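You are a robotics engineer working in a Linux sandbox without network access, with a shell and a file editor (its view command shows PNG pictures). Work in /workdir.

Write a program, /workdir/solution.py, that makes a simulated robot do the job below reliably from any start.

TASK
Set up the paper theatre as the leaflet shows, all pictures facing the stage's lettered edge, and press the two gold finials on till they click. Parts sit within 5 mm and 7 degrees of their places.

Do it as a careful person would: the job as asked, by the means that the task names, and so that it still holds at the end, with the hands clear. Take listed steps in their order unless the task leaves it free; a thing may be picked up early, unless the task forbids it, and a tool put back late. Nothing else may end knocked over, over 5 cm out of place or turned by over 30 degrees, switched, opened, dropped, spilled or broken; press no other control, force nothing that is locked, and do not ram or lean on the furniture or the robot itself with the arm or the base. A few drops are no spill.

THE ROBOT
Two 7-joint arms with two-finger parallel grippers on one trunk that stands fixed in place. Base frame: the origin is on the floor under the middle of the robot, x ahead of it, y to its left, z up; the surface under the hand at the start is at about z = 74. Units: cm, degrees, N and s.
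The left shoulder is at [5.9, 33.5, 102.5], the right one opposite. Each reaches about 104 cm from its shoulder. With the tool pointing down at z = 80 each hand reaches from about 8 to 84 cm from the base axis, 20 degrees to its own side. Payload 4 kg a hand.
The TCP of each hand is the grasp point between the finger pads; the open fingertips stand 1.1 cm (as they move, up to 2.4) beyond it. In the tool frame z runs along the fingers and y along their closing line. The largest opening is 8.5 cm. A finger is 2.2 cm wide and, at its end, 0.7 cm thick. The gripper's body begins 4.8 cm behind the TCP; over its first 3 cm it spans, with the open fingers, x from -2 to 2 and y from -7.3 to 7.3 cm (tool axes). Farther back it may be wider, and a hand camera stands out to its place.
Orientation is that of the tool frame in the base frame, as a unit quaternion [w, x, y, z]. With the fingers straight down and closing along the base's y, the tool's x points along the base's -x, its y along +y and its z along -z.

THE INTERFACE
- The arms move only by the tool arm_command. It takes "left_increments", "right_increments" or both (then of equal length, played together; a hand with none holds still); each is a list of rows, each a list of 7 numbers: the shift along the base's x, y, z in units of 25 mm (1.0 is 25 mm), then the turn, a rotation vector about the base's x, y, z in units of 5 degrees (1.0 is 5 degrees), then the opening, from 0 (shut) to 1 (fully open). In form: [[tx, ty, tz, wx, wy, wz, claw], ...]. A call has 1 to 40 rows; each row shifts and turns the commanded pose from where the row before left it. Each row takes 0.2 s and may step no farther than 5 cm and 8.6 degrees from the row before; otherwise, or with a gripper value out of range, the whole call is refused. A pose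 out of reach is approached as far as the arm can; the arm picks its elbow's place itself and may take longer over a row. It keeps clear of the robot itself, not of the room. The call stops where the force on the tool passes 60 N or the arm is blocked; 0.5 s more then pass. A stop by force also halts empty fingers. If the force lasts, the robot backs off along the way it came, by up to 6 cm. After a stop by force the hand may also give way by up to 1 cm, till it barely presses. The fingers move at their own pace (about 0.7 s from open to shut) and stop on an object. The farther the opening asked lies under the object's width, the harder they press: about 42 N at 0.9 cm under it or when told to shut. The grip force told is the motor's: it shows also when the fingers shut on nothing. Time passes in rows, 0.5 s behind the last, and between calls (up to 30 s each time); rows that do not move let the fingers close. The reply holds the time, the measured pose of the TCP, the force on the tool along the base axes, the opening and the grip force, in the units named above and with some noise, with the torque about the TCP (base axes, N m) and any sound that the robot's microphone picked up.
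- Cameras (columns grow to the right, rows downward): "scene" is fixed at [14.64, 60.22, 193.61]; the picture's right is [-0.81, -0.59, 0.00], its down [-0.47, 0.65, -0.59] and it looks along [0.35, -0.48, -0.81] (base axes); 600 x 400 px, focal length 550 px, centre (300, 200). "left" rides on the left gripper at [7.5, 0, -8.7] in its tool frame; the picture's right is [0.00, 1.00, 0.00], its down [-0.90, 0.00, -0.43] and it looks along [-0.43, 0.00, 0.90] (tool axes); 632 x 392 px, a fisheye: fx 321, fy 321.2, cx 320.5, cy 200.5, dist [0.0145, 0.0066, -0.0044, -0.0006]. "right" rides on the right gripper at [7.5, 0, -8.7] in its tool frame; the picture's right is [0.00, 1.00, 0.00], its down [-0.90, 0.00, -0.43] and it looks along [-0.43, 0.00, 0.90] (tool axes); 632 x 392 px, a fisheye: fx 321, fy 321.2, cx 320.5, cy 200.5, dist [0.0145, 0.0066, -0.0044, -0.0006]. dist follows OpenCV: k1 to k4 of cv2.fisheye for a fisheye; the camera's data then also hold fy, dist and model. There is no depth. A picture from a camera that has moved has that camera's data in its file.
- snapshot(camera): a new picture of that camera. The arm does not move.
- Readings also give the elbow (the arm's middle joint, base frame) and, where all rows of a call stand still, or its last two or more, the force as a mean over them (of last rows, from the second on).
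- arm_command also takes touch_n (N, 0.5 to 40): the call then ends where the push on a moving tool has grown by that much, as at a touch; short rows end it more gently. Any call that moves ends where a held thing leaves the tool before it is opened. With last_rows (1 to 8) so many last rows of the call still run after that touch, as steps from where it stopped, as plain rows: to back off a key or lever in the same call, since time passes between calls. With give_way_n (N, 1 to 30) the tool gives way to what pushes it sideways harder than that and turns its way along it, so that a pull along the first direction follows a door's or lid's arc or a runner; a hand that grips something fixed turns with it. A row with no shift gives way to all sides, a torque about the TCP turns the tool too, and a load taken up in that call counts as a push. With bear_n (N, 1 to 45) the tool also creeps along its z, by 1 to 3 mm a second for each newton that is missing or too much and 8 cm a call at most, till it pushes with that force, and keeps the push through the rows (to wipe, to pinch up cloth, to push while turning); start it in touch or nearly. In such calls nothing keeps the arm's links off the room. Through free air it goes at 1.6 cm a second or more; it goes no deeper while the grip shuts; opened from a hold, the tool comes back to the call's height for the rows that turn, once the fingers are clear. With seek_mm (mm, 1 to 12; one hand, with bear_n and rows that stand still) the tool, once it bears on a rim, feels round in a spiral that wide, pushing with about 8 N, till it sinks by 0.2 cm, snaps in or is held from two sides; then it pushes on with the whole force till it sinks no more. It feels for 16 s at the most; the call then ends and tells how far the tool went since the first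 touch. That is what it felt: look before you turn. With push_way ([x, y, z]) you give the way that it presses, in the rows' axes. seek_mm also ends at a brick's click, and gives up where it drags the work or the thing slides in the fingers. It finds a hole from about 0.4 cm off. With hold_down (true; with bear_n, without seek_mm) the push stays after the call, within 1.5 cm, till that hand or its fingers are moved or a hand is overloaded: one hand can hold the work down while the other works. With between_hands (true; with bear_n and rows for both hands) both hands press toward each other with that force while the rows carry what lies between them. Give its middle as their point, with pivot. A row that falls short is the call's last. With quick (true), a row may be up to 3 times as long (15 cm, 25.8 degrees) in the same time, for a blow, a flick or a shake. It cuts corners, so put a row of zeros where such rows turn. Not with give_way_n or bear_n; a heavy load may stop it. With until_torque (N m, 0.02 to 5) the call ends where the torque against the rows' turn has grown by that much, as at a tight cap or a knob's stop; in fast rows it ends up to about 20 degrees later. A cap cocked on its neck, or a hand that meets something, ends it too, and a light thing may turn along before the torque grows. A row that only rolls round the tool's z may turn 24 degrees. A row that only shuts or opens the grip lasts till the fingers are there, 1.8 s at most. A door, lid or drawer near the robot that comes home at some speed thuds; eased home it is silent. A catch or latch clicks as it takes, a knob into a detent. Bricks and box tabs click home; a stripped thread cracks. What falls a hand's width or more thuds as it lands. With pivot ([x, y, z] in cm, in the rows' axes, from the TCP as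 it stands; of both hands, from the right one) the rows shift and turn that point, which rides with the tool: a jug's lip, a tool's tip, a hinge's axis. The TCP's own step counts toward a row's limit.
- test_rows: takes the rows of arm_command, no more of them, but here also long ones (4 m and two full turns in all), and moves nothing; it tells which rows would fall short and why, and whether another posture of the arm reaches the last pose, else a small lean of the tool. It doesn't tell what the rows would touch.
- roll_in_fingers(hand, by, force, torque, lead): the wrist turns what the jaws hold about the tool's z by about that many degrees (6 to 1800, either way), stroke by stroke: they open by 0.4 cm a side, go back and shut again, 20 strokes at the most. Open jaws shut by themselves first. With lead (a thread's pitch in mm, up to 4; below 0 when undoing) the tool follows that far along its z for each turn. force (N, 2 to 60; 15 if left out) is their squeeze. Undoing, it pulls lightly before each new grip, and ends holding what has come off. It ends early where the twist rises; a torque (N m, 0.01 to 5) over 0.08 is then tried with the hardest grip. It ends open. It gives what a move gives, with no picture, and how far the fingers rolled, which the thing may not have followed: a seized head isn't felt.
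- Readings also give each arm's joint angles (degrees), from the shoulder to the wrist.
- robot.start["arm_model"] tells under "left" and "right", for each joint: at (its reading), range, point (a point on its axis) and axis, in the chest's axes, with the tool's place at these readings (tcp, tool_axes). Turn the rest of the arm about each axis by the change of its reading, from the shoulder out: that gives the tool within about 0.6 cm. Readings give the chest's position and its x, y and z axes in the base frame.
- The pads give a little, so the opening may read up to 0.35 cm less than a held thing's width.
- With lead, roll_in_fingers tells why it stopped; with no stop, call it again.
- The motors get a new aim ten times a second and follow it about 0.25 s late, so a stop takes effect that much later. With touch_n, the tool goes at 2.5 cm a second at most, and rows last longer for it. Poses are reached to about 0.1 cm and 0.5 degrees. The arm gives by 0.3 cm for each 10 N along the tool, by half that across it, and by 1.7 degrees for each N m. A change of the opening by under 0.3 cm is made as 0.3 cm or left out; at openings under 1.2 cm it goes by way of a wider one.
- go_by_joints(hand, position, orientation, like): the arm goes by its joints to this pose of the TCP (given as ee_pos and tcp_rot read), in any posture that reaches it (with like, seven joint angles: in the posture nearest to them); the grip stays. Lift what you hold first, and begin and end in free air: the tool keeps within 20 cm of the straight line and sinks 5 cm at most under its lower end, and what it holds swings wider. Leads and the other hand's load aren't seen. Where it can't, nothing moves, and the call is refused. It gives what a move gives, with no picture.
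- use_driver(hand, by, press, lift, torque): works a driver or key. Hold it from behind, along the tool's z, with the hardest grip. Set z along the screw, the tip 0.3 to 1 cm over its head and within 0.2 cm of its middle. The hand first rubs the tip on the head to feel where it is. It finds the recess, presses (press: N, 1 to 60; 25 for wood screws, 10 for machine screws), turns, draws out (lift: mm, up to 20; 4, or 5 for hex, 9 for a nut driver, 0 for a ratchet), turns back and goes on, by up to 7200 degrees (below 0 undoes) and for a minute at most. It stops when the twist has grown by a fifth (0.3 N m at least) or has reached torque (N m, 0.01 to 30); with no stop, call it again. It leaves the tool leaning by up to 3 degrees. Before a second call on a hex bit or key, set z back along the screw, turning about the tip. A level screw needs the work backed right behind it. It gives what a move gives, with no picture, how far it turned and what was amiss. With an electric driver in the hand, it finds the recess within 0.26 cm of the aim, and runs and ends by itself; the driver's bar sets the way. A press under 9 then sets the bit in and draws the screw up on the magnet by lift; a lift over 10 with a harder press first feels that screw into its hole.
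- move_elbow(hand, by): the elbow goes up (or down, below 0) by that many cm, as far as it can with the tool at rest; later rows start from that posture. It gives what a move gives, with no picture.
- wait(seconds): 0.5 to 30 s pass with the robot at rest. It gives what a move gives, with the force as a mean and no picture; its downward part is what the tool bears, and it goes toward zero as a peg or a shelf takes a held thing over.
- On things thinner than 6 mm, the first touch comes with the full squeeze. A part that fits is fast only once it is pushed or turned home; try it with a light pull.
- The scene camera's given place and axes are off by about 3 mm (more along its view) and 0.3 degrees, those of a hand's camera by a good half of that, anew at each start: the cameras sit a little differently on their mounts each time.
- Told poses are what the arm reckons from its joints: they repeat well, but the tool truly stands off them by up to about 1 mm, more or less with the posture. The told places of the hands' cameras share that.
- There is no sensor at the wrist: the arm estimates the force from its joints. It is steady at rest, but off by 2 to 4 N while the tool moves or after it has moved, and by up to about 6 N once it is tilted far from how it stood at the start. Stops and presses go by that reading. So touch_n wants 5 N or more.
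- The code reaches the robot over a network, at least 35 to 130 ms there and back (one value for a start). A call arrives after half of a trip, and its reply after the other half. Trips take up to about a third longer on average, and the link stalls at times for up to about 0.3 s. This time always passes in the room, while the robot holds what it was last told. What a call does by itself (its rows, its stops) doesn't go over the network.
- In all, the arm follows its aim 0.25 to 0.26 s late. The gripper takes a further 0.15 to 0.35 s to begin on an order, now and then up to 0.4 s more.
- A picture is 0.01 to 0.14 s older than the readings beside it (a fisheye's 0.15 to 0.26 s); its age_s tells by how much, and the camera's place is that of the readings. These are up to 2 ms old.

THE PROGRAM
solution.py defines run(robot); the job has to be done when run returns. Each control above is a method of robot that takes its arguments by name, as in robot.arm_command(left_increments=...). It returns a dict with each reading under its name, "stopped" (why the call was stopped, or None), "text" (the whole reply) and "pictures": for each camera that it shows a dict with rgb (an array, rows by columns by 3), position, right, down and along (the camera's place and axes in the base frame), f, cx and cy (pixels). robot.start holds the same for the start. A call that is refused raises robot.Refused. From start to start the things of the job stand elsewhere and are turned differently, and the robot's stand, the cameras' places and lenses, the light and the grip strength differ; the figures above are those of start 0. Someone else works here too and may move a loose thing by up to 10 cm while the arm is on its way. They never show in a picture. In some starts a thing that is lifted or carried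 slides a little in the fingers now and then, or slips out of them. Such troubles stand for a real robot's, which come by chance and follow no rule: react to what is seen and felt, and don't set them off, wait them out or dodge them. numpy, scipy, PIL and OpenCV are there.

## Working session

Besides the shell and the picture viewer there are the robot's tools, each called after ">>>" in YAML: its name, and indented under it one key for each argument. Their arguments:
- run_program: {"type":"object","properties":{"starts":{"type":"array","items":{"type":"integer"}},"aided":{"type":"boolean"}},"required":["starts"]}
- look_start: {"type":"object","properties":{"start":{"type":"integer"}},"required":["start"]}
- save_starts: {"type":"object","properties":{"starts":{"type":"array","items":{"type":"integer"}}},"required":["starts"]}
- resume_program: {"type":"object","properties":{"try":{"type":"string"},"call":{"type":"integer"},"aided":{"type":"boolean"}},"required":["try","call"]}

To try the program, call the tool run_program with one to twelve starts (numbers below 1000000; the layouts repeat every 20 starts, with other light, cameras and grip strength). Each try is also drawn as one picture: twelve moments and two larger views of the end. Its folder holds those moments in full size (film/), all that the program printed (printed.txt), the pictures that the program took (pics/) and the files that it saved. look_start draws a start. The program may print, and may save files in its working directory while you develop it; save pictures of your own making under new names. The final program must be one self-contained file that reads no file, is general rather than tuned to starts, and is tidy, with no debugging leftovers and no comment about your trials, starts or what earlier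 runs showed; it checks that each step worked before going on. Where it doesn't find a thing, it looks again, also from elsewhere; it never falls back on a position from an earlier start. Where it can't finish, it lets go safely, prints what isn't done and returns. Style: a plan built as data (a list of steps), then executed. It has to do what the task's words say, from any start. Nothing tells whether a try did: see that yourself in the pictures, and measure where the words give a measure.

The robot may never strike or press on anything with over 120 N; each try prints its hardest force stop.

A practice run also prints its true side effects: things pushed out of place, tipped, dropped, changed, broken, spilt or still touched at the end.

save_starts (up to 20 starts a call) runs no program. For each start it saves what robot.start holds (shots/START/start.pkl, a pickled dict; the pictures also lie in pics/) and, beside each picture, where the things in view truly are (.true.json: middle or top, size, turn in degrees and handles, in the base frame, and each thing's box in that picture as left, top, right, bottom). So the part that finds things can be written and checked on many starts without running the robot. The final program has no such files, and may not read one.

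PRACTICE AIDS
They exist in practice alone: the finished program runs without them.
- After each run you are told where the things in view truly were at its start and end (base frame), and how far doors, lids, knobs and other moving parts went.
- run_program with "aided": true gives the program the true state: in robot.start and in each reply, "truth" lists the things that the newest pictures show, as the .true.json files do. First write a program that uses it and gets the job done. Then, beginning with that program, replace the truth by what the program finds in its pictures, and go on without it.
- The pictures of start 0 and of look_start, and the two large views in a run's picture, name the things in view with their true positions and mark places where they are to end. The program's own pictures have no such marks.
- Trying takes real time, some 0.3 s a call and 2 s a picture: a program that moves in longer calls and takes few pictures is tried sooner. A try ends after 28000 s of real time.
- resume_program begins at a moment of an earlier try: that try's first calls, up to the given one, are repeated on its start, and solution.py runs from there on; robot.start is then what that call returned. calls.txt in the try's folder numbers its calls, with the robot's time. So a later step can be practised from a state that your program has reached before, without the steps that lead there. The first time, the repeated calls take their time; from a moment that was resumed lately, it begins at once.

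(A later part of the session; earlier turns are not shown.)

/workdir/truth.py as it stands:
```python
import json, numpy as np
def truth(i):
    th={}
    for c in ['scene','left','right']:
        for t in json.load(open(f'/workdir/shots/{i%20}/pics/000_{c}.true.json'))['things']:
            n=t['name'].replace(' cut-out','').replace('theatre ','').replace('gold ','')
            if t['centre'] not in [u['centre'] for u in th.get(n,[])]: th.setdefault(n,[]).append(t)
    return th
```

```bash
cd /workdir && cat src/e_motion.py
```

```text
# ---------------------------------------------------------------- the scene

POSTS, FINIALS = ("first post", "second post"), ("first finial", "second finial")

# The room that the hands leave to the right wall, the leaflet and the kit till they have been seen.
UNSEEN_WALL = -56.0
UNSEEN_LEAFLET = Boxes.spanning((-34, 34, 0, 20, 0, 31)).moved(placed(80, 0, TABLE_Z, -90) @ turn(0, -32))
UNSEEN_KIT = Boxes.spanning((38, 110, -60, 60, TABLE_Z, TABLE_Z + 21))


def bulk_of(things):
    return sum((thing.boxes.moved(thing.pose) for thing in things), Boxes())


class Scene:
    """The room and the kit, as last seen."""

    def __init__(self):
        self.wall, self.leaflet = UNSEEN_WALL, Leaflet()
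        self.stage = Slab("stage", STAGE_SIZE, WOOD_TO_TABLE, STAGE_HOLLOWS)
        self.boards = [Slab(name, BOARD_SIZE, GREY_TO_TABLE, extras=RAILS if "arch" in BOARDS[name] else Boxes())
                       for name in BOARDS]
        self.slabs = [self.stage, *self.boards]
        self.parts = {part.name: part for part in [*map(CutOut, SLOTS), *map(Post, POSTS), Arch(), *map(Finial, FINIALS)]}
        for board in self.boards:
            for name, place in BOARDS[board.name].items():
                self.parts[name].base, self.parts[name].local = board, placed(*place)

    def standing(self, *but):
        """The parts whose places are known."""
        return [part for part in self.parts.values() if part.pose is not None and part not in but]

    def riders(self, slab):
        return [part for part in self.parts.values() if part.base is slab]

    def furniture(self):
        room = Boxes.spanning((15, 130, -100, 150, TABLE_Z - 10, TABLE_Z), (-50, 130, self.wall - 30, self.wall, 0, 250))
        room += UNSEEN_LEAFLET if self.leaflet.pose is None else bulk_of([self.leaflet])
        return room + (UNSEEN_KIT if any(slab.pose is None for slab in self.slabs) else bulk_of(self.slabs))

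    def screens(self, *but):
        """What may hide a thing from a camera."""
        slabs = [slab for slab in self.slabs if slab.pose is not None and slab not in but]
        return bulk_of(self.standing(*but)) + bulk_of(slabs).moved(shift(z=-0.2))


# ---------------------------------------------------------------- planning moves

STRIDE, SWING = 1.5, 2.7        # spacing of the poses that are checked along a way
TIGHT, ROOMY = 0.2, 1.5         # clearance wanted next to the work and on the way
LEAST_SPARE = 0.5               # how much the arm stays short of its full stretch
LINK_RADIUS = 7.5


class Arm:
    """One arm: its last readings, its camera, and what it holds (load, at the pose 'carried' in the tool's frame)."""

    def __init__(self, hand, start):
        self.hand, self.lens = hand, start["pictures"][hand]
        self.chain = Chain(start["arm_model"][hand], pose_from_axes(start["chest position"], start["chest axes"]))
        self.read(start)
        self.camera, self.mount = inverse(self.tool) @ told_pose(self.lens), np.zeros(6)
        self.asked, self.load, self.carried = min(self.opening, 8.5), None, None

    def read(self, reply):
        self.tool = pose_of(reply[f"{self.hand}_ee_pos"], reply[f"{self.hand}_tcp_rot"])
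        self.joints = np.radians(reply[f"{self.hand}_joint angles"])
        self.opening, self.force = reply[f"{self.hand}_opening"], np.array(reply[f"{self.hand}_wrist_force"])

    def bulk(self, but=None):
        boxes = Gripper.at(self.opening).boxes
        return (boxes if self.load in (None, but) else boxes + self.load.boxes.moved(self.carried)).moved(self.tool)

    def load_points(self):
        return None if self.load is None else apply(self.carried, self.load.points)


class Obstacles:
    """What one arm, its hand and its load must keep clear of."""

    def __init__(self, scene, other, but=()):
        parts = scene.standing(*but)
        slabs = [slab for slab in scene.slabs if slab.pose is not None]
        self.points = np.concatenate([apply(other.tool, Gripper.at(other.opening).points)]
                                     + [apply(thing.pose, thing.points) for thing in parts + slabs])
        self.solids = scene.furniture() + other.bulk()
        self.all = self.solids + bulk_of(parts)
        self.links = along_links(other.chain.forward(other.joints)[1])

    def clearance(self, tool, opening, load=None):
        gripper = Gripper.at(opening)
        near = apply(inverse(tool), self.points)
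        near = near[(np.abs(near - (3, 0, -15)) < (10.5, 9.5, 21)).all(1)]
        least = min(2.0, gripper.boxes.distance(near), self.solids.distance(apply(tool, gripper.points)))
        return least if load is None else min(least, self.all.distance(apply(tool, load)))

    def link_room(self, places):
        links = along_links(places)
        return min(self.all.distance(links), norm(links[:, None] - self.links).min() - LINK_RADIUS) - LINK_RADIUS


def ways(start, goal):
    """Corners of ways between two aims: straight, then ever higher and nearer to the robot."""
    yield [start, goal]
    low, tried = min(start[2], goal[2]), set()
    detours = product((1.5, 4, 7, 10, 13, 16, 20, 24, 29, 35), (0, 8, 16, 28))
    for rise, back in sorted(detours, key=lambda detour: 2 * detour[0] + 1.5 * detour[1]):
        up, over = start.copy(), goal.copy()
        up[2], over[2] = max(start[2], min(low + rise, 118)), max(goal[2], min(low + rise, 118))
        if (up[2], over[2], back) not in tried:
            tried.add((up[2], over[2], back))
            near = [aim - (np.clip(aim[0] - 38, 0, back), 0, 0, 0, 0, 0) for aim in (up, over)]
            yield [start, up, *near, over, goal]


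def clear_poses(chain, corners, clearance, tight):
    """Poses for the rows along these corners, closer together in narrow places; None if something is in the way."""
    aims, ends = [corners[0]], set()
    for start, end in zip(corners, corners[1:]):
        count = int(np.ceil(max(norm((end - start)[:3]) / STRIDE, norm((end - start)[3:]) / SWING) - 1e-6))
        aims += list(np.linspace(start, end, count + 1)[1:])
        ends.add(len(aims) - 1)
    poses, rooms = {}, {}
    for index in sorted(range(1, len(aims)), key=lambda index: -(index & -index)):
        pose = chain.drawn_in(tool_pose(aims[index]), LEAST_SPARE)
        away = min(0.3 * norm(pose[:2, 3] - end[:2]) + 0.04 * norm(aims[index][3:] - end[3:]) + least
                   for end, least in ((corners[0], tight), (corners[-1], TIGHT)))
        poses[index], rooms[index] = pose, clearance(pose)
        if rooms[index] < min(ROOMY, away):
            return None
    chosen, last = [], 0
    for index in range(1, len(aims)):
        if index in ends or rooms[index] < ROOMY or index - last >= 3:
            chosen += [poses[index]] * (2 if index in ends else 1)
            last = index
    return chosen


def plan_route(chain, obstacles, start, joints, goal, opening, load=None, end_room=8):
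    """A free way between two tool poses that leaves the joints end_room degrees: (its poses, those joints), or None."""
    def clearance(pose):
        return obstacles.clearance(pose, opening, load)

    def joints_after(poses):
        reached = joints
        for pose in poses:
            reached, places = chain.follow(reached, pose)
            if reached is None or chain.room(reached) < joint_room or obstacles.link_room(places) < link_room:
                return None
        return reached if chain.room(reached) >= end_room else None

    if chain.spare(goal) < LEAST_SPARE or clearance(goal) < TIGHT:
        return None
    tight = min(TIGHT, clearance(start) - 0.05)
    joint_room = min(5.0, chain.room(joints) - 1)
    link_room = min(0.0, obstacles.link_room(chain.forward(joints)[1]) - 0.5)
    first, last = aim_of(start), aim_of(goal)
    nearest = wrap(last[3] - first[3])
    for spin in (nearest, nearest - np.copysign(360, nearest)):
        last[3], misfits = first[3] + spin, 0
        if abs(np.degrees(joints[6]) + chain.roll_sense * spin) > 260:
            continue
        for corners in ways(first, last):
            poses = clear_poses(chain, corners, clearance, tight)
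            if poses is not None:
                reached, misfits = joints_after(poses), misfits + 1
                if reached is not None:
                    return poses, reached
                if misfits >= 4:
                    break
    return None


# ---------------------------------------------------------------- the robot

RESTS = {"left": tool_pose((40, 40, 105, 60, 0, 0)), "right": tool_pose((39, -36, 105, -60, 0, 0))}


class Rig:
    """The robot's arms and cameras, and the scene as they have seen it."""

    def __init__(self, robot):
        self.robot, self.scene = robot, Scene()
        self.arms = {hand: Arm(hand, robot.start) for hand in HANDS}

    def other(self, arm):
        return self.arms[OTHER[arm.hand]]

    def obstacles(self, arm, *but):
        return Obstacles(self.scene, self.other(arm), but)

    def view(self, picture, mount=np.zeros(6)):
        return View(picture, mount, sum((arm.bulk(arm.load) for arm in self.arms.values()), Boxes()))

    def snapshot(self, arm):
        return self.view(self.robot.snapshot(camera=arm.hand)["pictures"][arm.hand], arm.mount)

    def command(self, arm, moves, **options):
        """Plays moves (a shift and a rotation vector each). Only a call that feels its way may end early."""
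        rows = []
        for move in np.array(moves, float).reshape(-1, 6):
            count = int(np.ceil(max(norm(move[:3]) / 4.9, norm(move[3:]) / 8.5, 1)))
            rows += [[*(move / count / (2.5, 2.5, 2.5, 5, 5, 5)).tolist(), float(arm.asked / 8.5)]] * count
        for first in range(0, len(rows), 40):
            try:
                reply = self.robot.arm_command(**{f"{arm.hand}_increments": rows[first:first + 40]}, **options)
            except self.robot.Refused as refusal:
                raise Trouble(f"a move was refused: {refusal}")
            for each in self.arms.values():
                each.read(reply)
            if arm.load is not None and arm.opening < 0.5 * arm.load.thickness:
                lost, arm.load = arm.load, None
                raise Trouble(f"the {lost.name} slipped out of the fingers")
            if reply["stopped"]:
                if not options:
                    raise Trouble(reply["stopped"])
                break
        return reply

    def drive(self, arm, poses, still=0, **options):
        """Moves through tool poses, from where the tool is measured to be."""
        moves = [[*(after[:3, 3] - before[:3, 3]), *rotvec(after @ inverse(before))]
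                 for before, after in zip([arm.tool, *poses], poses)]
        return self.command(arm, moves + [np.zeros(6)] * still, **options)

    def slide(self, arm, offset, stride=1.0, **options):
        """Moves straight, by so many cm a row."""
        count = max(1, int(np.ceil(norm(offset) / stride)))
        return self.command(arm, [[*(np.array(offset) / count), 0, 0, 0]] * count, **options)

    def settle(self, arm, pose, point=(0, 0, 0)):
        """Brings the tool finely to a near pose, and with it this point of the tool's frame."""
        for _ in range(3):
            if norm(apply(pose, point) - apply(arm.tool, point)) < 0.035 and gap(pose, arm.tool)[1] < 0.3:
                return
            self.drive(arm, [pose], still=1)

    def set_opening(self, arm, opening):
        if abs(opening - arm.asked) > 0.05:
            arm.asked = opening
            self.command(arm, np.zeros(6))

    def route(self, arm, goal):
        return plan_route(arm.chain, self.obstacles(arm), arm.tool, arm.joints, goal, arm.opening, arm.load_points())

    def follow(self, arm, poses, feel=0.0):
        """Moves along a route; over its last so many cm it stops at a touch."""
        far = [index + 1 for index, pose in enumerate(poses) if gap(pose, poses[-1])[0] >= feel]
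        split = far[-1] if far else 0
        if split:
            self.drive(arm, poses[:split], still=0 if feel else 1)
        if poses[split:] and self.drive(arm, poses[split:], touch_n=12)["stopped"]:
            raise Trouble(f"the {arm.hand} hand touched something on its way")
        if poses and gap(poses[-1], arm.tool)[0] > 1.5:
            raise Trouble(f"the {arm.hand} arm fell short")

    def go(self, arm, *goals, feel=0.0):
        """Goes to the first of these poses to which there is a free way."""
        for goal in goals:
            route = self.route(arm, goal)
            if route is not None:
                self.follow(arm, route[0], feel)
                return goal
        raise Trouble(f"the {arm.hand} hand has no free way")

    def raise_elbow(self, arm):
        """The elbow drifts outward over many moves; this brings it back up, away from the wall."""
        sag = arm.chain.sag(arm.joints)
        if sag > 3 and abs(np.degrees(arm.joints[6])) < 120:
            arm.read(self.robot.move_elbow(hand=arm.hand, by=float(sag - 0.7)))

    def rest(self, arm):
        """Takes the hand out of the other's way."""
        if gap(arm.tool, RESTS[arm.hand])[0] > 2:
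            self.go(arm, RESTS[arm.hand])
```

```bash
cd /workdir && cat src/f_looking.py
```

```text
# ---------------------------------------------------------------- looking

# From where a thing is best seen: the direction from it to the eye, and how far off.
Sight = namedtuple("Sight", "bearing elevation distance")
WORK_AREA = (36, 92, -56, 60)
SURVEYS = ({"left": (52, 17, 104, 0, 5, 0), "right": (52, -19, 104, 0, 5, 0)},
           {"left": (46, 36, 106, -15, 10, 0), "right": (48, -6, 106, 0, 10, 0)},
           {"left": (48, 6, 106, 0, 10, 0), "right": (46, -36, 106, 15, 10, 0)})


def front_of(pose):
    """The bearing toward which a part's picture faces."""
    return yaw_of(pose) - 90


def outlooks(rig, arm, thing, pose, sight, near):
    """Tool poses from which the hand's camera would see a thing well: the best, and likest to near, first."""
    screens = rig.scene.screens(thing) + rig.other(arm).bulk(thing)
    own, near, target = Gripper.at(arm.opening).boxes, aim_of(near), apply(pose, thing.focus)

    @cache
    def seen_from(swerve, rise, farther):
        facing = turn(2, sight.bearing + swerve) @ turn(1, -min(sight.elevation + rise, 88))
        eye = target + (sight.distance + farther) * facing[:3, 0]
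        points = apply(pose, thing.edges(apply(inverse(pose), eye)).points)
        some = points[::len(points) // 40 + 1]
        return eye, some[~screens.hide(eye, some)], len(points) / max(len(some), 1), len(points)

    def cost(option):
        swerve, rise, farther, spin, tilt = option
        return abs(swerve) / 300 + abs(rise) / 200 + farther / 80 + abs(spin) / 600 + abs(tilt - 0.5 * near[4]) / 500

    waiting, whole = [], max(seen_from(0, 0, 0)[3], 1)
    options = product((0, -20, 20, -40, 40), (0, 12, -12, 24), (0, 5, 11),
                      (0, -30, 30, -60, 60, -90, 90, -135, 135, 180), (0, 20, -20, 40, -40))
    for index, option in enumerate(sorted(options, key=cost)):
        while waiting and waiting[0][0] <= cost(option):
            yield heappop(waiting)[2]
        eye, points, weight, _ = seen_from(*option[:3])
        tool = tool_pose((0, 0, 0, near[3] + option[3], option[4], 0))
        tool[:3, 3] = eye - (tool @ arm.camera)[:3, 3]
        if len(points) and arm.chain.spare(tool) > 1.5:
            camera = Camera(arm.lens, tool @ arm.camera, own.moved(tool))
            share = min(1.0, weight * (camera.sees(points) & camera.frames(camera.project(points), 25)).sum() / whole)
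            if share > 0.3:
                heappush(waiting, (cost(option) + 0.7 * (1 - share), index, tool))
    while waiting:
        yield heappop(waiting)[2]


def look_at(rig, arm, thing, sight, near=None, pose=None):
    """Takes the hand to where it sees the thing, and gives its view."""
    obstacles = rig.obstacles(arm)
    tools = outlooks(rig, arm, thing, thing.pose if pose is None else pose, sight, arm.tool if near is None else near)
    for tool in islice((tool for tool in tools if obstacles.clearance(tool, arm.opening) > 1.0), 25):
        route = rig.route(arm, tool)
        if route is not None:
            rig.follow(arm, route[0])
            return rig.snapshot(arm)
    raise Trouble(f"the {arm.hand} hand can't get a view of the {thing.name}")


def dressed(scene, slab):
    """The edges of a slab together with those of the parts on it, as a function of the eye."""
    riders = scene.riders(slab)

    def edges(eye):
        sets = []
        for thing, local in [(slab, np.eye(4))] + [(part, part.local) for part in riders]:
            own = thing.edges(apply(inverse(local), eye)).moved(local)
            others = sum((part.boxes.moved(part.local) for part in riders if part is not thing),
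                         Boxes() if thing is slab else slab.boxes.moved(shift(z=-0.2)))
            sets.append(own.only(~others.hide(eye, own.points)))
        return Edges.joined(sets)

    return edges


def find_slabs(scene, views):
    """Searches the whole table for the stage and the boards, which it tells apart by what stands on them."""
    found = {}
    for kind in ([scene.stage], scene.boards):
        rim = partial(slab_edges, kind[0].size, kind[0].to_table)
        fits = [fit_pose(rim, pose, views, (2, 2, 0, 0, 0, 5), (0.8, 0.4, 0.15))
                for pose in sweep_level(views, rim(50 * UP), kind[0].top, WORK_AREA, range(0, 180, 3))]
        rated = []
        for slab, fit, flip in product(kind, [fit for fit in fits if fit.count > 25], (0, 180)):
            pose = fit.pose @ turn(2, flip)
            marked = fit_pose(dressed(scene, slab), pose, views, (0.5, 0.5, 0, 0, 0, 1), (0.3, 0.15))
            moved = 0 if slab.pose is None else gap(pose, slab.pose)[0] / 300 + gap(pose, slab.pose)[1] / 3000
            rated.append((marked.share - moved, slab, marked.pose))
        for share, slab, pose in sorted(rated, key=lambda entry: -entry[0]):
            if share > 0.25 and slab not in found and all(gap(pose, other)[0] > 20 for other in found.values()):
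                found[slab] = pose
    return found


def find_room(scene, views):
    """Finds the leaflet, and the right wall by the end of the green table top."""
    poses = [placed(x, y, TABLE_Z, yaw) for x, y, yaw
             in product(np.arange(75, 97, 1.5), np.arange(-21, 22, 1.5), range(-105, -74, 3))]
    scores = match_poses(scene.leaflet.edges, poses, views, 1.0, most=60)
    fit = fit_pose(scene.leaflet.edges, poses[scores.argmax()], views, (2, 2, 0, 0, 0, 4), (1.2, 0.6, 0.3))
    if scores.max() > 0.35 and fit.share > 0.3:
        scene.leaflet.put(fit.pose)
    end = Edges.line((40, 0, 0), (95, 0, 0), (0, -1, 0), (0, 1, 0.3), 0.0, spacing=1.0)
    poses = [shift(0, y, TABLE_Z) for y in np.arange(-74, -50, 0.5)]
    scores = match_poses(lambda eye: end, poses, views, 1.2, scene.screens())
    if scores.max() > 0.4:
        scene.wall = poses[scores.argmax()][1, 3] + 0.5


def survey(rig):
    """Looks over the table from above, from further places as long as something is missing."""
    views, arms = [], [arm for arm in rig.arms.values() if arm.load is None]
    for aims in SURVEYS:
        for arm in sorted(arms, key=lambda arm: -abs(aims[arm.hand][1])):
            rig.go(arm, *(shift(z=rise) @ tool_pose(aims[arm.hand]) for rise in (0, 5)))
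            rig.set_opening(arm, 8.5)
        views += [rig.snapshot(arm) for arm in arms]
        found = find_slabs(rig.scene, views)
        if len(found) == len(rig.scene.slabs):
            for slab, pose in found.items():
                slab.put(pose)
            find_room(rig.scene, views + [rig.view(rig.robot.snapshot(camera="scene")["pictures"]["scene"])])
            return
    raise Trouble("the stage and the two boards aren't all to be seen")


def calibrate(rig, hand):
    """Learns how the hand's camera sits on its mount, by seeing the stage from four sides."""
    arm, stage, side = rig.arms[hand], rig.scene.stage, 1 if hand == "left" else -1
    rig.rest(rig.other(arm))
    rig.set_opening(arm, 8.5)
    views = []
    for quarter, (x, y) in enumerate(((-8, 7), (0, -2), (-5, 7), (0, -2))):
        aims = [(*stage.pose[:3, 3] + (x, side * y, height), side * 90 * quarter, 0, 0) for height in (13, 18, 24)]
        rig.go(arm, *(arm.chain.drawn_in(tool_pose(aim), 2.0) for aim in aims))
        views.append(rig.snapshot(arm))
    edges = dressed(rig.scene, stage)
    fits = [fit_pose(edges, stage.pose @ turn(2, flip), views, (1, 1, 0, 0, 0, 3), (0.6, 0.3)) for flip in (0, 180)]
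    mount, fit = fit_mount(edges, max(fits, key=lambda fit: fit.count).pose, views, arm.mount)
    if fit.share < 0.45:
        raise Trouble("the stage isn't where it was seen")
    arm.mount = mount
    stage.put(fit.pose)


def track(rig, slab, view, *held):
    """Takes the slab's pose anew from a close view."""
    screens = rig.scene.screens(slab, *rig.scene.riders(slab)) + sum(held, Boxes())
    fit = fit_pose(dressed(rig.scene, slab), slab.pose, [view], (0.5, 0.5, 0, 0, 0, 1), (0.5, 0.25, 0.1), screens)
    if fit.share < 0.3 or fit.count < 20:
        raise Trouble(f"the {slab.name} isn't where it was seen")
    slab.put(fit.pose)


def measure(rig, part, views, guess, leeway):
    """The part's pose near a guess, or None if it isn't seen there."""
    fit = fit_pose(part.edges, guess, views, leeway, (0.5, 0.25, 0.1), rig.scene.screens(part))
    return fit.pose if fit.share > 0.35 and fit.count > 15 else None
```

```bash
cd /workdir && cat src/g_skills.py src/h_plan.py; cat fake.py
```

```text
# ---------------------------------------------------------------- taking and setting parts

PLAY = 1.2                      # how much wider than a part the fingers stand around it
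LIFT = 2.0                      # how far a part is drawn straight up out of its board
STANDING = (0.2, 0.1, 0.03, 2.0, 0.3, 0.3)      # how far a part may stand off its slot in each freedom

Place = namedtuple("Place", "local depth")      # a part's pose on the stage, and how deep it goes in there
Hold = namedtuple("Hold", "take grip")


def raised(pose, height):
    return shift(z=height) @ pose


def rated_poses(arm, obstacles, part, pose, grip, rise, most_cost):
    """The tool poses for one grip on the variants of a part's pose: (merit, tool pose), the best first."""
    found, yaw = [], aim_of(arm.tool)[3]
    for variant, cost in part.variants:
        tool = pose @ variant @ grip
        spare = arm.chain.spare(raised(tool, rise))
        if cost > most_cost or spare < LEAST_SPARE + 0.1 or cost and any(merit > 3 - cost for merit, _ in found):
            continue
        room = obstacles.clearance(tool, part.thickness + PLAY)
        if room > TIGHT + 0.05:
            swing = abs(wrap(aim_of(tool)[3] - yaw))
            found.append((1.5 * min(room, 1.2) + 0.3 * min(spare, 4) - cost - swing / 300, tool))
    return sorted(found, key=lambda entry: -entry[0])


def choose_hold(rig, arm, part, place):
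    """The best way to take a part so that the same grip also sets it in its place."""
    around, others = rig.obstacles(arm), rig.obstacles(arm, part)
    goal, options = rig.scene.stage.pose @ place.local, []
    for grip, merit in part.grips:
        takes = rated_poses(arm, others, part, part.pose, grip, LIFT, 5)[:3]
        puts = rated_poses(arm, others, part, goal, grip, place.depth + 1, 2)[:3] if takes else []
        options += [(merit + take[0] + put[0], take[1], put[1], grip) for take, put in product(takes, puts)]
    options.sort(key=lambda option: -option[0])
    for end_room, most in ((22, 12), (8, 50)):
        for _, take, put, grip in options[:most]:
            there = plan_route(arm.chain, around, arm.tool, arm.joints, take, part.thickness + PLAY, None, end_room)
            if there and plan_route(arm.chain, others, raised(take, LIFT), there[1], raised(put, place.depth + 1),
                                    part.thickness, apply(inverse(grip), part.points), end_room):
                return Hold(take, grip)
    raise Trouble(f"the {arm.hand} hand finds no grip for the {part.name}")


def shut_on(rig, arm, part, hold):
    """Brings the fingers around a part, shuts them and notes how it sits in them."""
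    rig.go(arm, hold.take, feel=4.0)
    rig.settle(arm, hold.take)
    off = inverse(arm.tool) @ hold.take
    rig.set_opening(arm, 0.0)
    if not 0.5 * part.thickness < arm.opening < part.thickness + 0.3:
        rig.set_opening(arm, part.thickness + PLAY)
        raise Trouble(f"the fingers missed the {part.name}")
    arm.load, arm.carried = part, nudge((off[0, 3], 0, off[2, 3], 0, rotvec(off)[1], 0)) @ inverse(hold.grip)
    part.put(None)


def take(rig, arm, part, place):
    """Looks at a part on its board, grips it and draws it out."""
    board = part.base
    rig.set_opening(arm, part.thickness + PLAY)
    rig.raise_elbow(arm)
    hold = choose_hold(rig, arm, part, place)
    beside = front_of(part.pose) if isinstance(part, CutOut) else aim_of(hold.take)[3] + 90
    view = look_at(rig, arm, part, Sight(beside, 52, 19), hold.take)
    track(rig, board, view)
    pose = measure(rig, part, [view], part.pose, STANDING)
    if pose is None:
        raise Trouble(f"the {part.name} isn't to be seen on its board")
    part.put(pose, board)
    shut_on(rig, arm, part, choose_hold(rig, arm, part, place))
    rig.slide(arm, LIFT * UP, 0.7)


def bring_over(rig, arm, place):
    """Carries the load to just over its place, looks at the stage there and gives the tool's pose at the place."""
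    stage, part, grip = rig.scene.stage, arm.load, inverse(arm.carried)
    puts = rated_poses(arm, rig.obstacles(arm), part, stage.pose @ place.local, grip, place.depth + 1, 2)
    over = rig.go(arm, *(raised(put, place.depth + 1) for _, put in puts[:6]))
    put = inverse(stage.pose) @ raised(over, -place.depth - 1)
    track(rig, stage, rig.snapshot(arm), part.boxes.moved(arm.tool @ arm.carried))
    return stage.pose @ put


def lower_into(rig, arm, put, depth):
    """Lowers the load gently; tells how far short of the bottom it stopped."""
    rig.settle(arm, raised(put, depth + 0.4), arm.carried[:3, 3])
    rig.slide(arm, (put[2, 3] - arm.tool[2, 3] - 0.08) * UP, 0.3, touch_n=8)
    return arm.tool[2, 3] - put[2, 3]


def inspect_load(rig, arm):
    """Shows the load to the other hand's camera, to learn how it sits in the fingers now."""
    part, other, side = arm.load, rig.other(arm), 1 if arm.hand == "left" else -1
    shows = [placed(x, side * y, z, yaw) @ shift(*-inverse(arm.carried)[:3, 3]) @ inverse(arm.carried)
             for z, (x, y), yaw in product((101, 108), ((36, 10), (42, 16)), 90 - side * np.array((90, 60, 115)))]
    rig.go(arm, *shows)
    rig.set_opening(other, 8.5)
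    view = look_at(rig, other, part, Sight(front_of(arm.tool @ arm.carried), 25, 23), pose=arm.tool @ arm.carried)
    slides = [arm.tool @ nudge((x, 0, z, 0, angle, 0)) @ arm.carried for angle, x, z
              in product(range(-30, 31, 3), np.arange(-1.5, 1.6, 0.3), np.arange(-1.5, 2.6, 0.3))]
    guess = slides[match_poses(part.edges, slides, [view], 0.2).argmax()]
    pose = measure(rig, part, [view], guess, (1, 0.05, 1, 0, 5, 0))
    rig.rest(other)
    if pose is None:
        raise Trouble(f"the {part.name} isn't to be seen in the fingers")
    slide = inverse(arm.tool) @ pose @ inverse(arm.carried)
    arm.carried = nudge((slide[0, 3], 0, slide[2, 3], 0, rotvec(slide)[1], 0)) @ arm.carried
    return gap(slide, np.eye(4))


def let_go(rig, arm, base):
    part = arm.load
    part.put(arm.tool @ arm.carried, base)
    arm.load = None
    rig.set_opening(arm, part.thickness + PLAY)


def insert(rig, arm, place):
    """Sets the load in its place; where it doesn't go in, sees how it sits in the fingers or tries just beside."""
    hops = [(0, 0), (0, 0.13), (0, -0.13), (0.2, 0), (-0.2, 0), (0, 0.26), (0, -0.26)]
    for attempt in range(4):
        put = bring_over(rig, arm, place)
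        for x, y in hops if attempt else hops[:1]:
            short = lower_into(rig, arm, shift(*rig.scene.stage.pose[:3, :3] @ (x, y, 0)) @ put, place.depth)
            if short < 0.25:
                return let_go(rig, arm, rig.scene.stage)
            rig.slide(arm, (place.depth + 1) * UP)
            if abs(short - place.depth) > 0.25:
                break
        inspect_load(rig, arm)
    raise Trouble(f"the {arm.load.name} won't go into its place")


def confirm(rig, arm, part, place):
    """Sees that a part stands in its place, looking again from elsewhere before it says no."""
    stage = rig.scene.stage
    for swerve in (0, 35, -35):
        goal = stage.pose @ place.local
        view = look_at(rig, arm, part, Sight(front_of(goal) + swerve, 52, 20))
        pose = measure(rig, part, [view], goal, (0.3, 0.1, 0.3, 2.5, 3, 1))
        if pose is not None and gap(pose, goal)[0] < 0.4 and gap(pose, goal)[1] < 5:
            return part.put(pose, stage)
    raise Trouble(f"the {part.name} doesn't stand in its place")


def set_part(rig, hand, name):
    arm, part, place = rig.arms[hand], rig.scene.parts[name], PLACES[name]
    rig.rest(rig.other(arm))
    if part.base is not rig.scene.stage:
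        if arm.load is None:
            take(rig, arm, part, place)
        insert(rig, arm, place)
    confirm(rig, arm, part, place)


PLACES = {name: Place(shift(x, y, -TAB), TAB) for name, (x, y) in SLOTS.items()}
PLACES.update({name: Place(shift(side * POST_X, POST_Y, -POST_DEPTH), POST_DEPTH) for name, side in zip(POSTS, (1, -1))})
PLACES["arch"] = Place(shift(0, POST_Y, POST_SHOULDER - POST_DEPTH), POST_HEIGHT - POST_SHOULDER)


# ---------------------------------------------------------------- the job

PLAN = [
    (survey,),
    (calibrate, "right"),
    (calibrate, "left"),
    (set_part, "left", "cottage"),
    (set_part, "left", "fir tree"),
    (set_part, "right", "apple tree"),
    (set_part, "left", "backdrop"),
    (set_part, "left", "tulip"),
    (set_part, "left", "sunflower"),
    (set_part, "right", "pink flower"),
    (set_part, "left", "toadstool"),
    (set_part, "right", "snail"),
    (set_part, "right", "first post"),
    (set_part, "right", "second post"),
    (set_part, "right", "arch"),
]


def run(robot):
    rig = Rig(robot)
    for action, *arguments in PLAN:
        action(rig, *arguments)
"""Offline planning test: a kinematic robot, truth instead of vision."""
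import sys, glob, pickle, time, traceback
sys.path.insert(0,'/workdir')
from truth import truth
for f in sorted(glob.glob('/workdir/src/[a-h]_*.py')): exec(compile(open(f).read(),f,'exec'))
np.set_printoptions(precision=1,suppress=True,linewidth=200)
WALLS={4:-57,11:-57.5,14:-59,17:-60,3:-61,1:-62,13:-61,7:-61}
class Fake:
    class Refused(Exception): pass
    def __init__(s,i):
        s.start=pickle.load(open(f'/workdir/shots/{i}/start.pkl','rb')); s.r={k:v for k,v in s.start.items() if k not in('pictures',)}
        s.ch={h:Chain(s.start['arm_model'][h],pose_from_axes(s.start['chest position'],s.start['chest axes'])) for h in HANDS}
        s.P={h:pose_of(s.r[h+'_ee_pos'],s.r[h+'_tcp_rot']) for h in HANDS}; s.q={h:np.radians(s.r[h+'_joint angles']) for h in HANDS}
        s.t=0; s.thick=0.3; s.snaps=0
    def arm_command(s,**kw):
        for h in HANDS:
            rows=kw.get(h+'_increments')
            if rows is None: continue
            assert 1<=len(rows)<=40
            for r in rows:
                r=np.array(r); assert norm(r[:3])<=2 and norm(r[3:6])*5<=8.6 and 0<=r[6]<=1
                P=nudge([0,0,0,*r[3:6]*5])@s.P[h]; P[:3,3]=s.P[h][:3,3]+r[:3]*2.5; s.P[h]=P
                q,_=s.ch[h].follow(s.q[h],P)
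                if q is None: print('   !! IK fail',h,aim_of(P))
                else: s.q[h]=q
                s.t+=max(.2,norm(r[:3]) if 'touch_n' in kw else 0)
            if abs(rows[-1][6]*8.5-s.r[h+'_opening'])>.5 and len(rows)==1: s.t+=.8
            s.r[h+'_ee_pos']=list(s.P[h][:3,3]); s.r[h+'_tcp_rot']=list(np.roll(Rotation.from_matrix(s.P[h][:3,:3]).as_quat(),1))
            s.r[h+'_joint angles']=list(np.degrees(s.q[h])); s.r[h+'_opening']=max(rows[-1][6]*8.5,s.thick)
        s.t+=.6; return dict(s.r)
    def move_elbow(s,hand,by):
        c=s.ch[hand]; q=s.q[hand]; z0=c.forward(q)[1][3,2]
        for _ in range(200):
            tool,pl,ax=c.forward(q)
            if pl[3,2]>=z0+by: break
            J=np.concatenate([np.cross(ax,(tool[:3,3]-pl)/100),ax],1).T; n=np.linalg.svd(J)[2][-1]
            n=n*np.sign(c.forward(q+n*.01)[1][3,2]-pl[3,2]); q2=c.follow(q+n*.03,s.P[hand])[0]
            if c.room(q2)<1: break
            q=q2
        s.q[hand]=q; s.r[hand+'_joint angles']=list(np.degrees(q)); s.t+=2; s.elb=getattr(s,'elb',0)+1; return dict(s.r)
    def snapshot(s,camera): s.snaps+=1; return {'pictures':{camera:s.start['pictures'][camera]}}
def true_scene(scene,i):
    T=truth(i); st=T['stage'][0]; out={scene.stage:placed(*st['centre'][:2],77,st['yaw'])}
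    for b,n,o in ((scene.boards[0],'toadstool',(4,-11)),(scene.boards[1],'snail',(-8.5,-8))):
        t=T[n][0]; out[b]=placed(*t['centre'][:2],75.6,t['yaw'])@shift(-o[0],-o[1])
    return out
def install(i):
    G=globals()
    G['find_slabs']=lambda scene,views:true_scene(scene,i)
    def fr(scene,views): scene.wall=WALLS.get(i,-63)+.5
    G['find_room']=fr
    G['fit_pose']=lambda e,pose,*a,**k:Fit(pose,1,100,None)
    G['fit_mount']=lambda e,pose,v,m:(m,Fit(pose,1,100,None))
_shut=shut_on
def shut_on(rig,arm,part,hold):
    rig.robot.thick=part.thickness; _shut(rig,arm,part,hold); rig.robot.info=f"take {aim_of(hold.take)} grip z{hold.grip[2,3]:.1f} spare {arm.chain.spare(hold.take):.1f} room {rig.obstacles(arm).clearance(hold.take,part.thickness+PLAY):.2f}"
_let=let_go
def let_go(rig,arm,base):
    rig.robot.info+=f" | put {aim_of(arm.tool)} spare {arm.chain.spare(arm.tool):.1f} room {rig.obstacles(arm).clearance(arm.tool,arm.load.thickness+PLAY):.2f} J {np.degrees(arm.joints).round()}"; rig.robot.thick=.3; _let(rig,arm,base)
def trial(i,verbose):
    install(i); R=Fake(i); rig=Rig(R); t0=time.time(); bad=[]
    for action,*a in PLAN:
        t=time.time(); R.info=''
        try: action(rig,*a)
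        except Trouble as e:
            bad.append(f'{a}: {e}'); print('   TROUBLE',a,e,R.info)
            if len(a)>1:
                rig.arms[a[0]].load=None; p=rig.scene.parts[a[1]]; p.put(rig.scene.stage.pose@PLACES[a[1]].local,rig.scene.stage)
        if verbose: print(f'{R.t:5.0f} cpu {time.time()-t:4.1f}',action.__name__[:4],*a,R.info)
    print(f'start {i}: robot {R.t:.0f} s, cpu {time.time()-t0:.0f} s, snaps {R.snaps} elbows {getattr(R,"elb",0)}',bad,flush=True)
if __name__=='__main__':
    for i in sys.argv[2:]: trial(int(i),sys.argv[1]=='v')
```

```bash
cd /workdir && cat tmp/d1.py; cat truth.py; cat cam.py; OMP_NUM_THREADS=1 python3 tmp/d1.py 6 left backdrop 2>&1 | tail -40
```

```text
exec(open('/workdir/fake.py').read().split("if __name__")[0])
def upto(i,name):
    install(i); R=Fake(i); rig=Rig(R)
    for action,*a in PLAN:
        if a[-1:]==[name]: return rig
        R.info=''; action(rig,*a)
def why(rig,hand,name):
    arm=rig.arms[hand]; part=rig.scene.parts[name]; place=PLACES[name]; rig.rest(rig.other(arm))
    print('now',aim_of(arm.tool),np.degrees(arm.joints),arm.chain.sag(arm.joints))
    around, others = rig.obstacles(arm), rig.obstacles(arm, part)
    goal, options = rig.scene.stage.pose @ place.local, []
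    for grip, merit in part.grips:
        takes = rated_poses(arm, others, part, part.pose, grip, LIFT, 5)[:3]
        puts = rated_poses(arm, others, part, goal, grip, place.depth + 1, 2)[:3]
        if takes or puts: print(aim_of(grip),len(takes),len(puts))
        options += [(merit + take[0] + put[0], take[1], put[1], grip) for take, put in product(takes, puts)]
    for m, take, put, grip in sorted(options, key=lambda option: -option[0])[:12]:
        there = plan_route(arm.chain, around, arm.tool, arm.joints, take, part.thickness + PLAY)
        r2=there and plan_route(arm.chain, others, raised(take, LIFT), there[1], raised(put, place.depth + 1), part.thickness, apply(inverse(grip), part.points))
        print(round(m,1),aim_of(take),aim_of(put),there and np.degrees(there[1]),bool(r2))
if __name__=='__main__':
  why(upto(int(sys.argv[1]),sys.argv[3]),sys.argv[2],sys.argv[3])
import json, numpy as np
def truth(i):
    th={}
    for c in ['scene','left','right']:
        for t in json.load(open(f'/workdir/shots/{i%20}/pics/000_{c}.true.json'))['things']:
            n=t['name'].replace(' cut-out','').replace('theatre ','').replace('gold ','')
            if t['centre'] not in [u['centre'] for u in th.get(n,[])]: th.setdefault(n,[]).append(t)
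    return th
import numpy as np, cv2, pickle
from scipy.spatial.transform import Rotation as Rot
def load(f): return pickle.load(open(f,'rb'))
def rz(a): return Rot.from_euler('z', a, degrees=True).as_matrix()
def q2m(q): return Rot.from_quat([q[1], q[2], q[3], q[0]]).as_matrix()
def proj(p,X,corr=None):
    R=np.array([p['right'],p['down'],p['along']]); d=(X-p['position'])@R.T
    if corr is not None: d=(d-corr[:3])@Rot.from_rotvec(corr[3:]).as_matrix()
    if 'dist' not in p: return np.stack([p['f']*d[...,0]/d[...,2]+p['cx'],p['f']*d[...,1]/d[...,2]+p['cy']],-1)
    r=np.hypot(d[...,0],d[...,1])+1e-9; th=np.arctan2(r,d[...,2]); k=p['dist']; t2=th*th
    s=th*(1+t2*(k[0]+t2*(k[1]+t2*(k[2]+t2*k[3]))))/r
    return np.stack([p['f']*s*d[...,0]+p['cx'],p['fy']*s*d[...,1]+p['cy']],-1)
def rect(p,o,ex,ey,xr,yr,s,corr=None):
    u,v=np.meshgrid(np.arange(xr[0],xr[1],1/s),np.arange(yr[1],yr[0],-1/s))
    uv=proj(p,np.asarray(o)+u[...,None]*np.asarray(ex)+v[...,None]*np.asarray(ey),corr).astype(np.float32)
    return cv2.remap(np.ascontiguousarray(p['rgb'][:,:,::-1]),uv[...,0],uv[...,1],cv2.INTER_CUBIC)
def grid(im,xr,yr,s,step=1,col=(255,255,0)):
    im=im.copy(); o=im.copy()
    for x in np.arange(np.ceil(xr[0]/step)*step,xr[1],step):
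        u=int(round((x-xr[0])*s)); cv2.line(o,(u,0),(u,im.shape[0]),col,1)
    for y in np.arange(np.ceil(yr[0]/step)*step,yr[1],step):
        v=int(round((yr[1]-y)*s)); cv2.line(o,(0,v),(im.shape[1],v),col,1)
    im=cv2.addWeighted(im,.7,o,.3,0)
    for x in np.arange(np.ceil(xr[0]/step)*step,xr[1],step): cv2.putText(im,'%g'%x,(int((x-xr[0])*s)-4,12),0,.38,col,1)
    for y in np.arange(np.ceil(yr[0]/step)*step,yr[1],step): cv2.putText(im,'%g'%y,(0,int((yr[1]-y)*s)+4),0,.38,col,1)
    return im
def gamma(im,g=0.6): return (255*(im/255.)**g).astype(np.uint8)
[-0.   0.  16.1 -0.   0.   0. ] 1 1
[-0.4  0.  16.1 -0.  10.   0. ] 1 1
[-0.9  0.  16.  -0.  20.   0. ] 0 1
[-1.3  0.  15.8 -0.  30.   0. ] 0 1
[ -1.3   0.   15.8 180.  -30.    0. ] 0 1
[ -0.9   0.   16.  180.  -20.    0. ] 0 1
[ -0.4   0.   16.1 180.  -10.    0. ] 1 1
[  0.   -0.   16.1 180.    0.    0. ] 1 1
[  0.4  -0.   16.1 180.   10.    0. ] 1 1
[  0.9  -0.   16.  180.   20.    0. ] 1 1
[  1.3  -0.   15.8 180.   30.    0. ] 0 1
[  1.6  -0.   15.5 180.   40.    0. ] 0 1
[  2.   0.  16.  -0. -40.   0.] 0 1
[  1.6   0.   16.3  -0.  -30.    0. ] 0 1
[  1.1   0.   16.5  -0.  -20.    0. ] 1 1
[  0.5   0.   16.7  -0.  -10.    0. ] 1 1
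[-0.   0.  16.7 -0.   0.   0. ] 1 1
[-0.5  0.  16.7 -0.  10.   0. ] 1 1
[-1.1  0.  16.5 -0.  20.   0. ] 0 1
[-1.6  0.  16.3 -0.  30.   0. ] 0 1
[ -1.6   0.   16.3 180.  -30.    0. ] 0 1
[ -1.1   0.   16.5 180.  -20.    0. ] 0 1
[ -0.5   0.   16.7 180.  -10.    0. ] 1 1
[  0.   -0.   16.7 180.    0.    0. ] 1 1
[  0.5  -0.   16.7 180.   10.    0. ] 1 1
[  1.1  -0.   16.5 180.   20.    0. ] 1 1
[  1.6  -0.   16.3 180.   30.    0. ] 0 1
[  2.  -0.  16. 180.  40.   0.] 0 1
2.7 [77.8 34.2 88.7 89.   0.  -5. ] [ 51.2  -1.   90.1 -85.    0.    0. ] None False
2.7 [77.8 34.2 89.3 89.   0.  -5. ] [ 51.2  -1.   90.7 -85.    0.    0. ] None False
2.6 [ 77.8  34.2  88.7 -91.    0.    5. ] [51.2 -1.  90.1 95.   0.   0. ] None False
2.6 [77.7 34.2 89.9 89.   0.  -5. ] [ 51.2  -1.   91.3 -85.    0.    0. ] None False
2.6 [ 77.8  34.2  89.3 -91.    0.    5. ] [51.2 -1.  90.7 95.   0.   0. ] None False
2.6 [ 77.7  34.2  89.9 -91.    0.    5. ] [51.2 -1.  91.3 95.   0.   0. ] None False
2.3 [77.7 34.2 90.4 89.   0.  -5. ] [ 51.2  -1.   91.9 -85.    0.    0. ] None False
2.3 [77.8 34.1 88.6 89.  10.  -5. ] [ 51.2  -0.9  90.1 -85.   10.    0. ] None False
2.3 [ 77.7  34.2  90.4 -91.    0.    5. ] [51.2 -1.  91.9 95.   0.   0. ] None False
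2.3 [77.8 34.  89.2 89.  10.  -5. ] [ 51.2  -0.8  90.7 -85.   10.    0. ] None False
2.2 [ 77.8  34.1  88.6 -91.  -10.    5. ] [ 51.2  -0.9  90.1  95.  -10.    0. ] None False
2.2 [77.7 33.9 89.8 89.  10.  -5. ] [ 51.2  -0.7  91.3 -85.   10.    0. ] None False
```

```bash
cd /workdir && cat tmp/t2.py tmp/t4.py; grep -E "TROUBLE|^start" tmp/f1.txt tmp/f2.txt
```

```text
import pickle, time, sys
sys.path.insert(0,'.')
from truth import truth
for f in 'a_geometry b_hand c_vision d_parts'.split(): exec(open(f'src/{f}.py').read())
np.set_printoptions(precision=2,suppress=True,linewidth=200)
def tool(r,h):
    q=r[h+'_tcp_rot']; P=shift(*r[h+'_ee_pos']); P[:3,:3]=Rotation.from_quat([*q[1:],q[0]]).as_matrix(); return P
def draw(v,edges,im=None,k=2):
    if im is None: im=cv2.resize(np.ascontiguousarray(v.lens['rgb'][:,:,::-1]),None,fx=k,fy=k,interpolation=cv2.INTER_CUBIC)
    e=edges.only(v.sees(edges.points))
    for u in v.project(e.points): cv2.circle(im,(int((u[0]+.5)*k),int((u[1]+.5)*k)),1,(255,255,0),-1)
    return im
if __name__=='__main__':
  t=time.time(); cut={n:CutOut(n) for n in SLOTS}; arch=Arch(); print(time.time()-t,{n:(len(c.points),len(c.face.points)) for n,c in cut.items()})
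  ims=[]
  for n,nm in [('toadstool',)*2,('tulip',)*2,('sunflower',)*2,('cottage',)*2,('fir','fir tree'),('snail',)*2,('pink','pink flower'),('apple','apple tree'),('sky','backdrop')]:
    p=pickle.load(open(f'runs/004_start2/show_{n}.pkl','rb')); h='right' if n in('snail','pink','apple') else 'left'
    T=tool(p['reading'],h); v=View(p,np.zeros(6),Gripper.at(8.5).fingers.moved(tool(p['reading'],OTHER[h]))+Gripper.at(.3).boxes.moved(T))
    c=cut[nm]; H=c.points[:,2].max(); P=placed(*(T[:3,3]-[0,0,H+.2]),0 if h=='left' else 180)
    t=time.time()
    cand=np.array([P@shift(x,0,z)@turn(1,a) for a in (-8,0,8) for x in np.arange(-1.5,1.6,.25) for z in np.arange(-1.5,1.6,.25)])
    s=match_poses(c.edges,cand,[v],.15)
    f=fit_pose(c.edges,cand[s.argmax()],[v],(1,0,1,0,10,0),(.3,.15,.08)); D=inverse(P)@f.pose
    print(n,round(H,2),round(s.max(),2),D[:3,3],rotvec(D),round(f.share,2),f.count,f.spread,round(time.time()-t,2))
    im=draw(v,c.edges(apply(inverse(f.pose),v.eye)).moved(f.pose),k=3)
    ims.append(im[:700,780:1140] if n!='sky' else cv2.resize(im[:700,400:1600],None,fx=.6,fy=.6))
  cv2.imwrite('tmp/a.png',np.vstack([np.hstack(ims[:5]),np.hstack(ims[5:8]+[cv2.copyMakeBorder(ims[8],0,700-ims[8].shape[0],0,0,0)])]))
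  stage=Slab('stage',STAGE_SIZE,WOOD_TO_TABLE,STAGE_HOLLOWS); board=Slab('b',BOARD_SIZE,GREY_TO_TABLE)
  for i in range(20):
    d=pickle.load(open(f'shots/{i}/start.pkl','rb')); T=truth(i); t=time.time()
    V=[View(d['pictures'][h],np.zeros(6),Gripper.at(8.5).fingers.moved(tool(d,h))) for h in HANDS]
    out=[]
    for sl,tr in ((stage,[T['stage'][0]]),(board,[T['toadstool'][0],T['snail'][0]])):
        C=sweep_level(V,slab_edges(sl.size,sl.to_table,UP*50),sl.top,(40,85,-55,55),np.arange(0,180,3))
        for t_ in tr:
            o=np.array(t_['centre'][:2])-(turn(2,t_['yaw'])[:2,:2]@{'toadstool cut-out':(4,-11),'snail cut-out':(-8.5,-8)}.get(t_['name'],(0,0)))
            k=int(np.argmin([norm(c[:2,3]-o)+abs(wrap(2*(yaw_of(c)-t_['yaw'])))/20 for c in C])); 
            F=[fit_pose(sl.edges,C[k]@turn(2,a),V,(2,2,0,0,0,5),(.8,.4,.15)) for a in (0,180)]; f=max(F,key=lambda f:f.share)
            out.append(f"#{k} {f.pose[:2,3]-o} {wrap(yaw_of(f.pose)-t_['yaw']):.1f} sh {F[0].share:.2f}/{F[1].share:.2f}")
    print(i,' | '.join(out),round(time.time()-t,1))
import pickle, time, sys
sys.path.insert(0,'.')
for f in 'a_geometry b_hand c_vision d_parts'.split(): exec(open(f'src/{f}.py').read())
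np.set_printoptions(precision=2,suppress=True,linewidth=200)
def draw(v,edges,im=None,k=1):
    if im is None: im=cv2.resize(np.ascontiguousarray(v.lens['rgb'][:,:,::-1]),None,fx=k,fy=k,interpolation=cv2.INTER_CUBIC)
    e=edges.only(v.sees(edges.points))
    for u in v.project(e.points): cv2.circle(im,(int((u[0]+.5)*k),int((u[1]+.5)*k)),1,(255,0,255),-1)
    return im
ims=[]
for i in (6,11,13,2,14,5):
    d=pickle.load(open(f'shots/{i}/start.pkl','rb'))
    V=[View(d['pictures'][h],np.zeros(6),Gripper.at(8.5).fingers.moved(pose_of(d[h+'_ee_pos'],d[h+'_tcp_rot']))) for h in HANDS]+[View(d['pictures']['scene'],np.zeros(6),Boxes())]
    best=None
    for lean in range(14,46,3):
        L=29.7;top=np.array([0,L*np.sin(np.radians(lean)),L*np.cos(np.radians(lean))])
        E=Edges.joined([Edges.line((-21,0,0),(21,0,0),(0,-1,0),(-1,-.3,0),spacing=1)]+[Edges.line((21*s,0,0),top+(21*s,0,0),(s,0,0),(-1,0,0),spacing=1) for s in(-1,1)]+[Edges.line(top-(21,0,0),top+(21,0,0),(0,0,1),(-1,0,0),spacing=1)])
        C=np.array([placed(x,y,74,-90+a) for x in np.arange(79,92,1.) for y in np.arange(-12,13,1.) for a in (-8,-6,-4,-2,0,2,4,6,8)])
        s=match_poses(lambda e:E,C,V,.7,most=60)
        if best is None or s.max()>best[0]: best=(s.max(),lean,C[s.argmax()],E)
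    print(i,round(best[0],2),best[1],best[2][:3,3],yaw_of(best[2]))
    f=fit_pose(lambda e:best[3],best[2],V,(1,1,0,3,0,2),(1,.5,.3)); print('  ',f.share,rotvec(inverse(best[2])@f.pose),f.pose[:3,3])
    ims.append(draw(V[2],best[3].moved(f.pose)))
cv2.imwrite('tmp/a.png',np.vstack([np.hstack(ims[:3]),np.hstack(ims[3:])]))
tmp/f1.txt:start 5: robot 386 s, cpu 33 s, snaps 47 elbows 0 []
tmp/f1.txt:   TROUBLE ['left', 'backdrop'] the left hand finds no grip for the backdrop 
tmp/f1.txt:start 6: robot 350 s, cpu 32 s, snaps 44 elbows 1 ["['left', 'backdrop']: the left hand finds no grip for the backdrop"]
tmp/f1.txt:start 0: robot 350 s, cpu 18 s, snaps 47 elbows 0 []
tmp/f1.txt:start 1: robot 358 s, cpu 42 s, snaps 47 elbows 0 []
tmp/f1.txt:start 2: robot 370 s, cpu 37 s, snaps 47 elbows 0 []
tmp/f1.txt:start 3: robot 332 s, cpu 20 s, snaps 47 elbows 0 []
tmp/f1.txt:   TROUBLE ['right', 'arch'] the right hand finds no grip for the arch 
tmp/f1.txt:start 4: robot 337 s, cpu 67 s, snaps 45 elbows 0 ["['right', 'arch']: the right hand finds no grip for the arch"]
tmp/f1.txt:start 7: robot 332 s, cpu 15 s, snaps 47 elbows 1 []
tmp/f1.txt:start 8: robot 343 s, cpu 33 s, snaps 47 elbows 0 []
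tmp/f1.txt:start 9: robot 417 s, cpu 47 s, snaps 47 elbows 0 []
tmp/f2.txt:   TROUBLE ['left', 'backdrop'] the left hand finds no grip for the backdrop 
tmp/f2.txt:start 11: robot 306 s, cpu 15 s, snaps 44 elbows 0 ["['left', 'backdrop']: the left hand finds no grip for the backdrop"]
tmp/f2.txt:start 13: robot 361 s, cpu 37 s, snaps 47 elbows 0 []
tmp/f2.txt:start 10: robot 373 s, cpu 38 s, snaps 47 elbows 0 []
tmp/f2.txt:start 12: robot 358 s, cpu 26 s, snaps 47 elbows 0 []
tmp/f2.txt:start 14: robot 329 s, cpu 16 s, snaps 47 elbows 0 []
tmp/f2.txt:start 15: robot 338 s, cpu 18 s, snaps 47 elbows 0 []
tmp/f2.txt:start 16: robot 327 s, cpu 16 s, snaps 47 elbows 0 []
tmp/f2.txt:   TROUBLE ['right', 'arch'] the right hand finds no grip for the arch 
tmp/f2.txt:start 17: robot 344 s, cpu 85 s, snaps 44 elbows 1 ["['right', 'arch']: the right hand finds no grip for the arch"]
tmp/f2.txt:start 18: robot 347 s, cpu 23 s, snaps 47 elbows 0 []
tmp/f2.txt:start 19: robot 332 s, cpu 22 s, snaps 47 elbows 0 []
```

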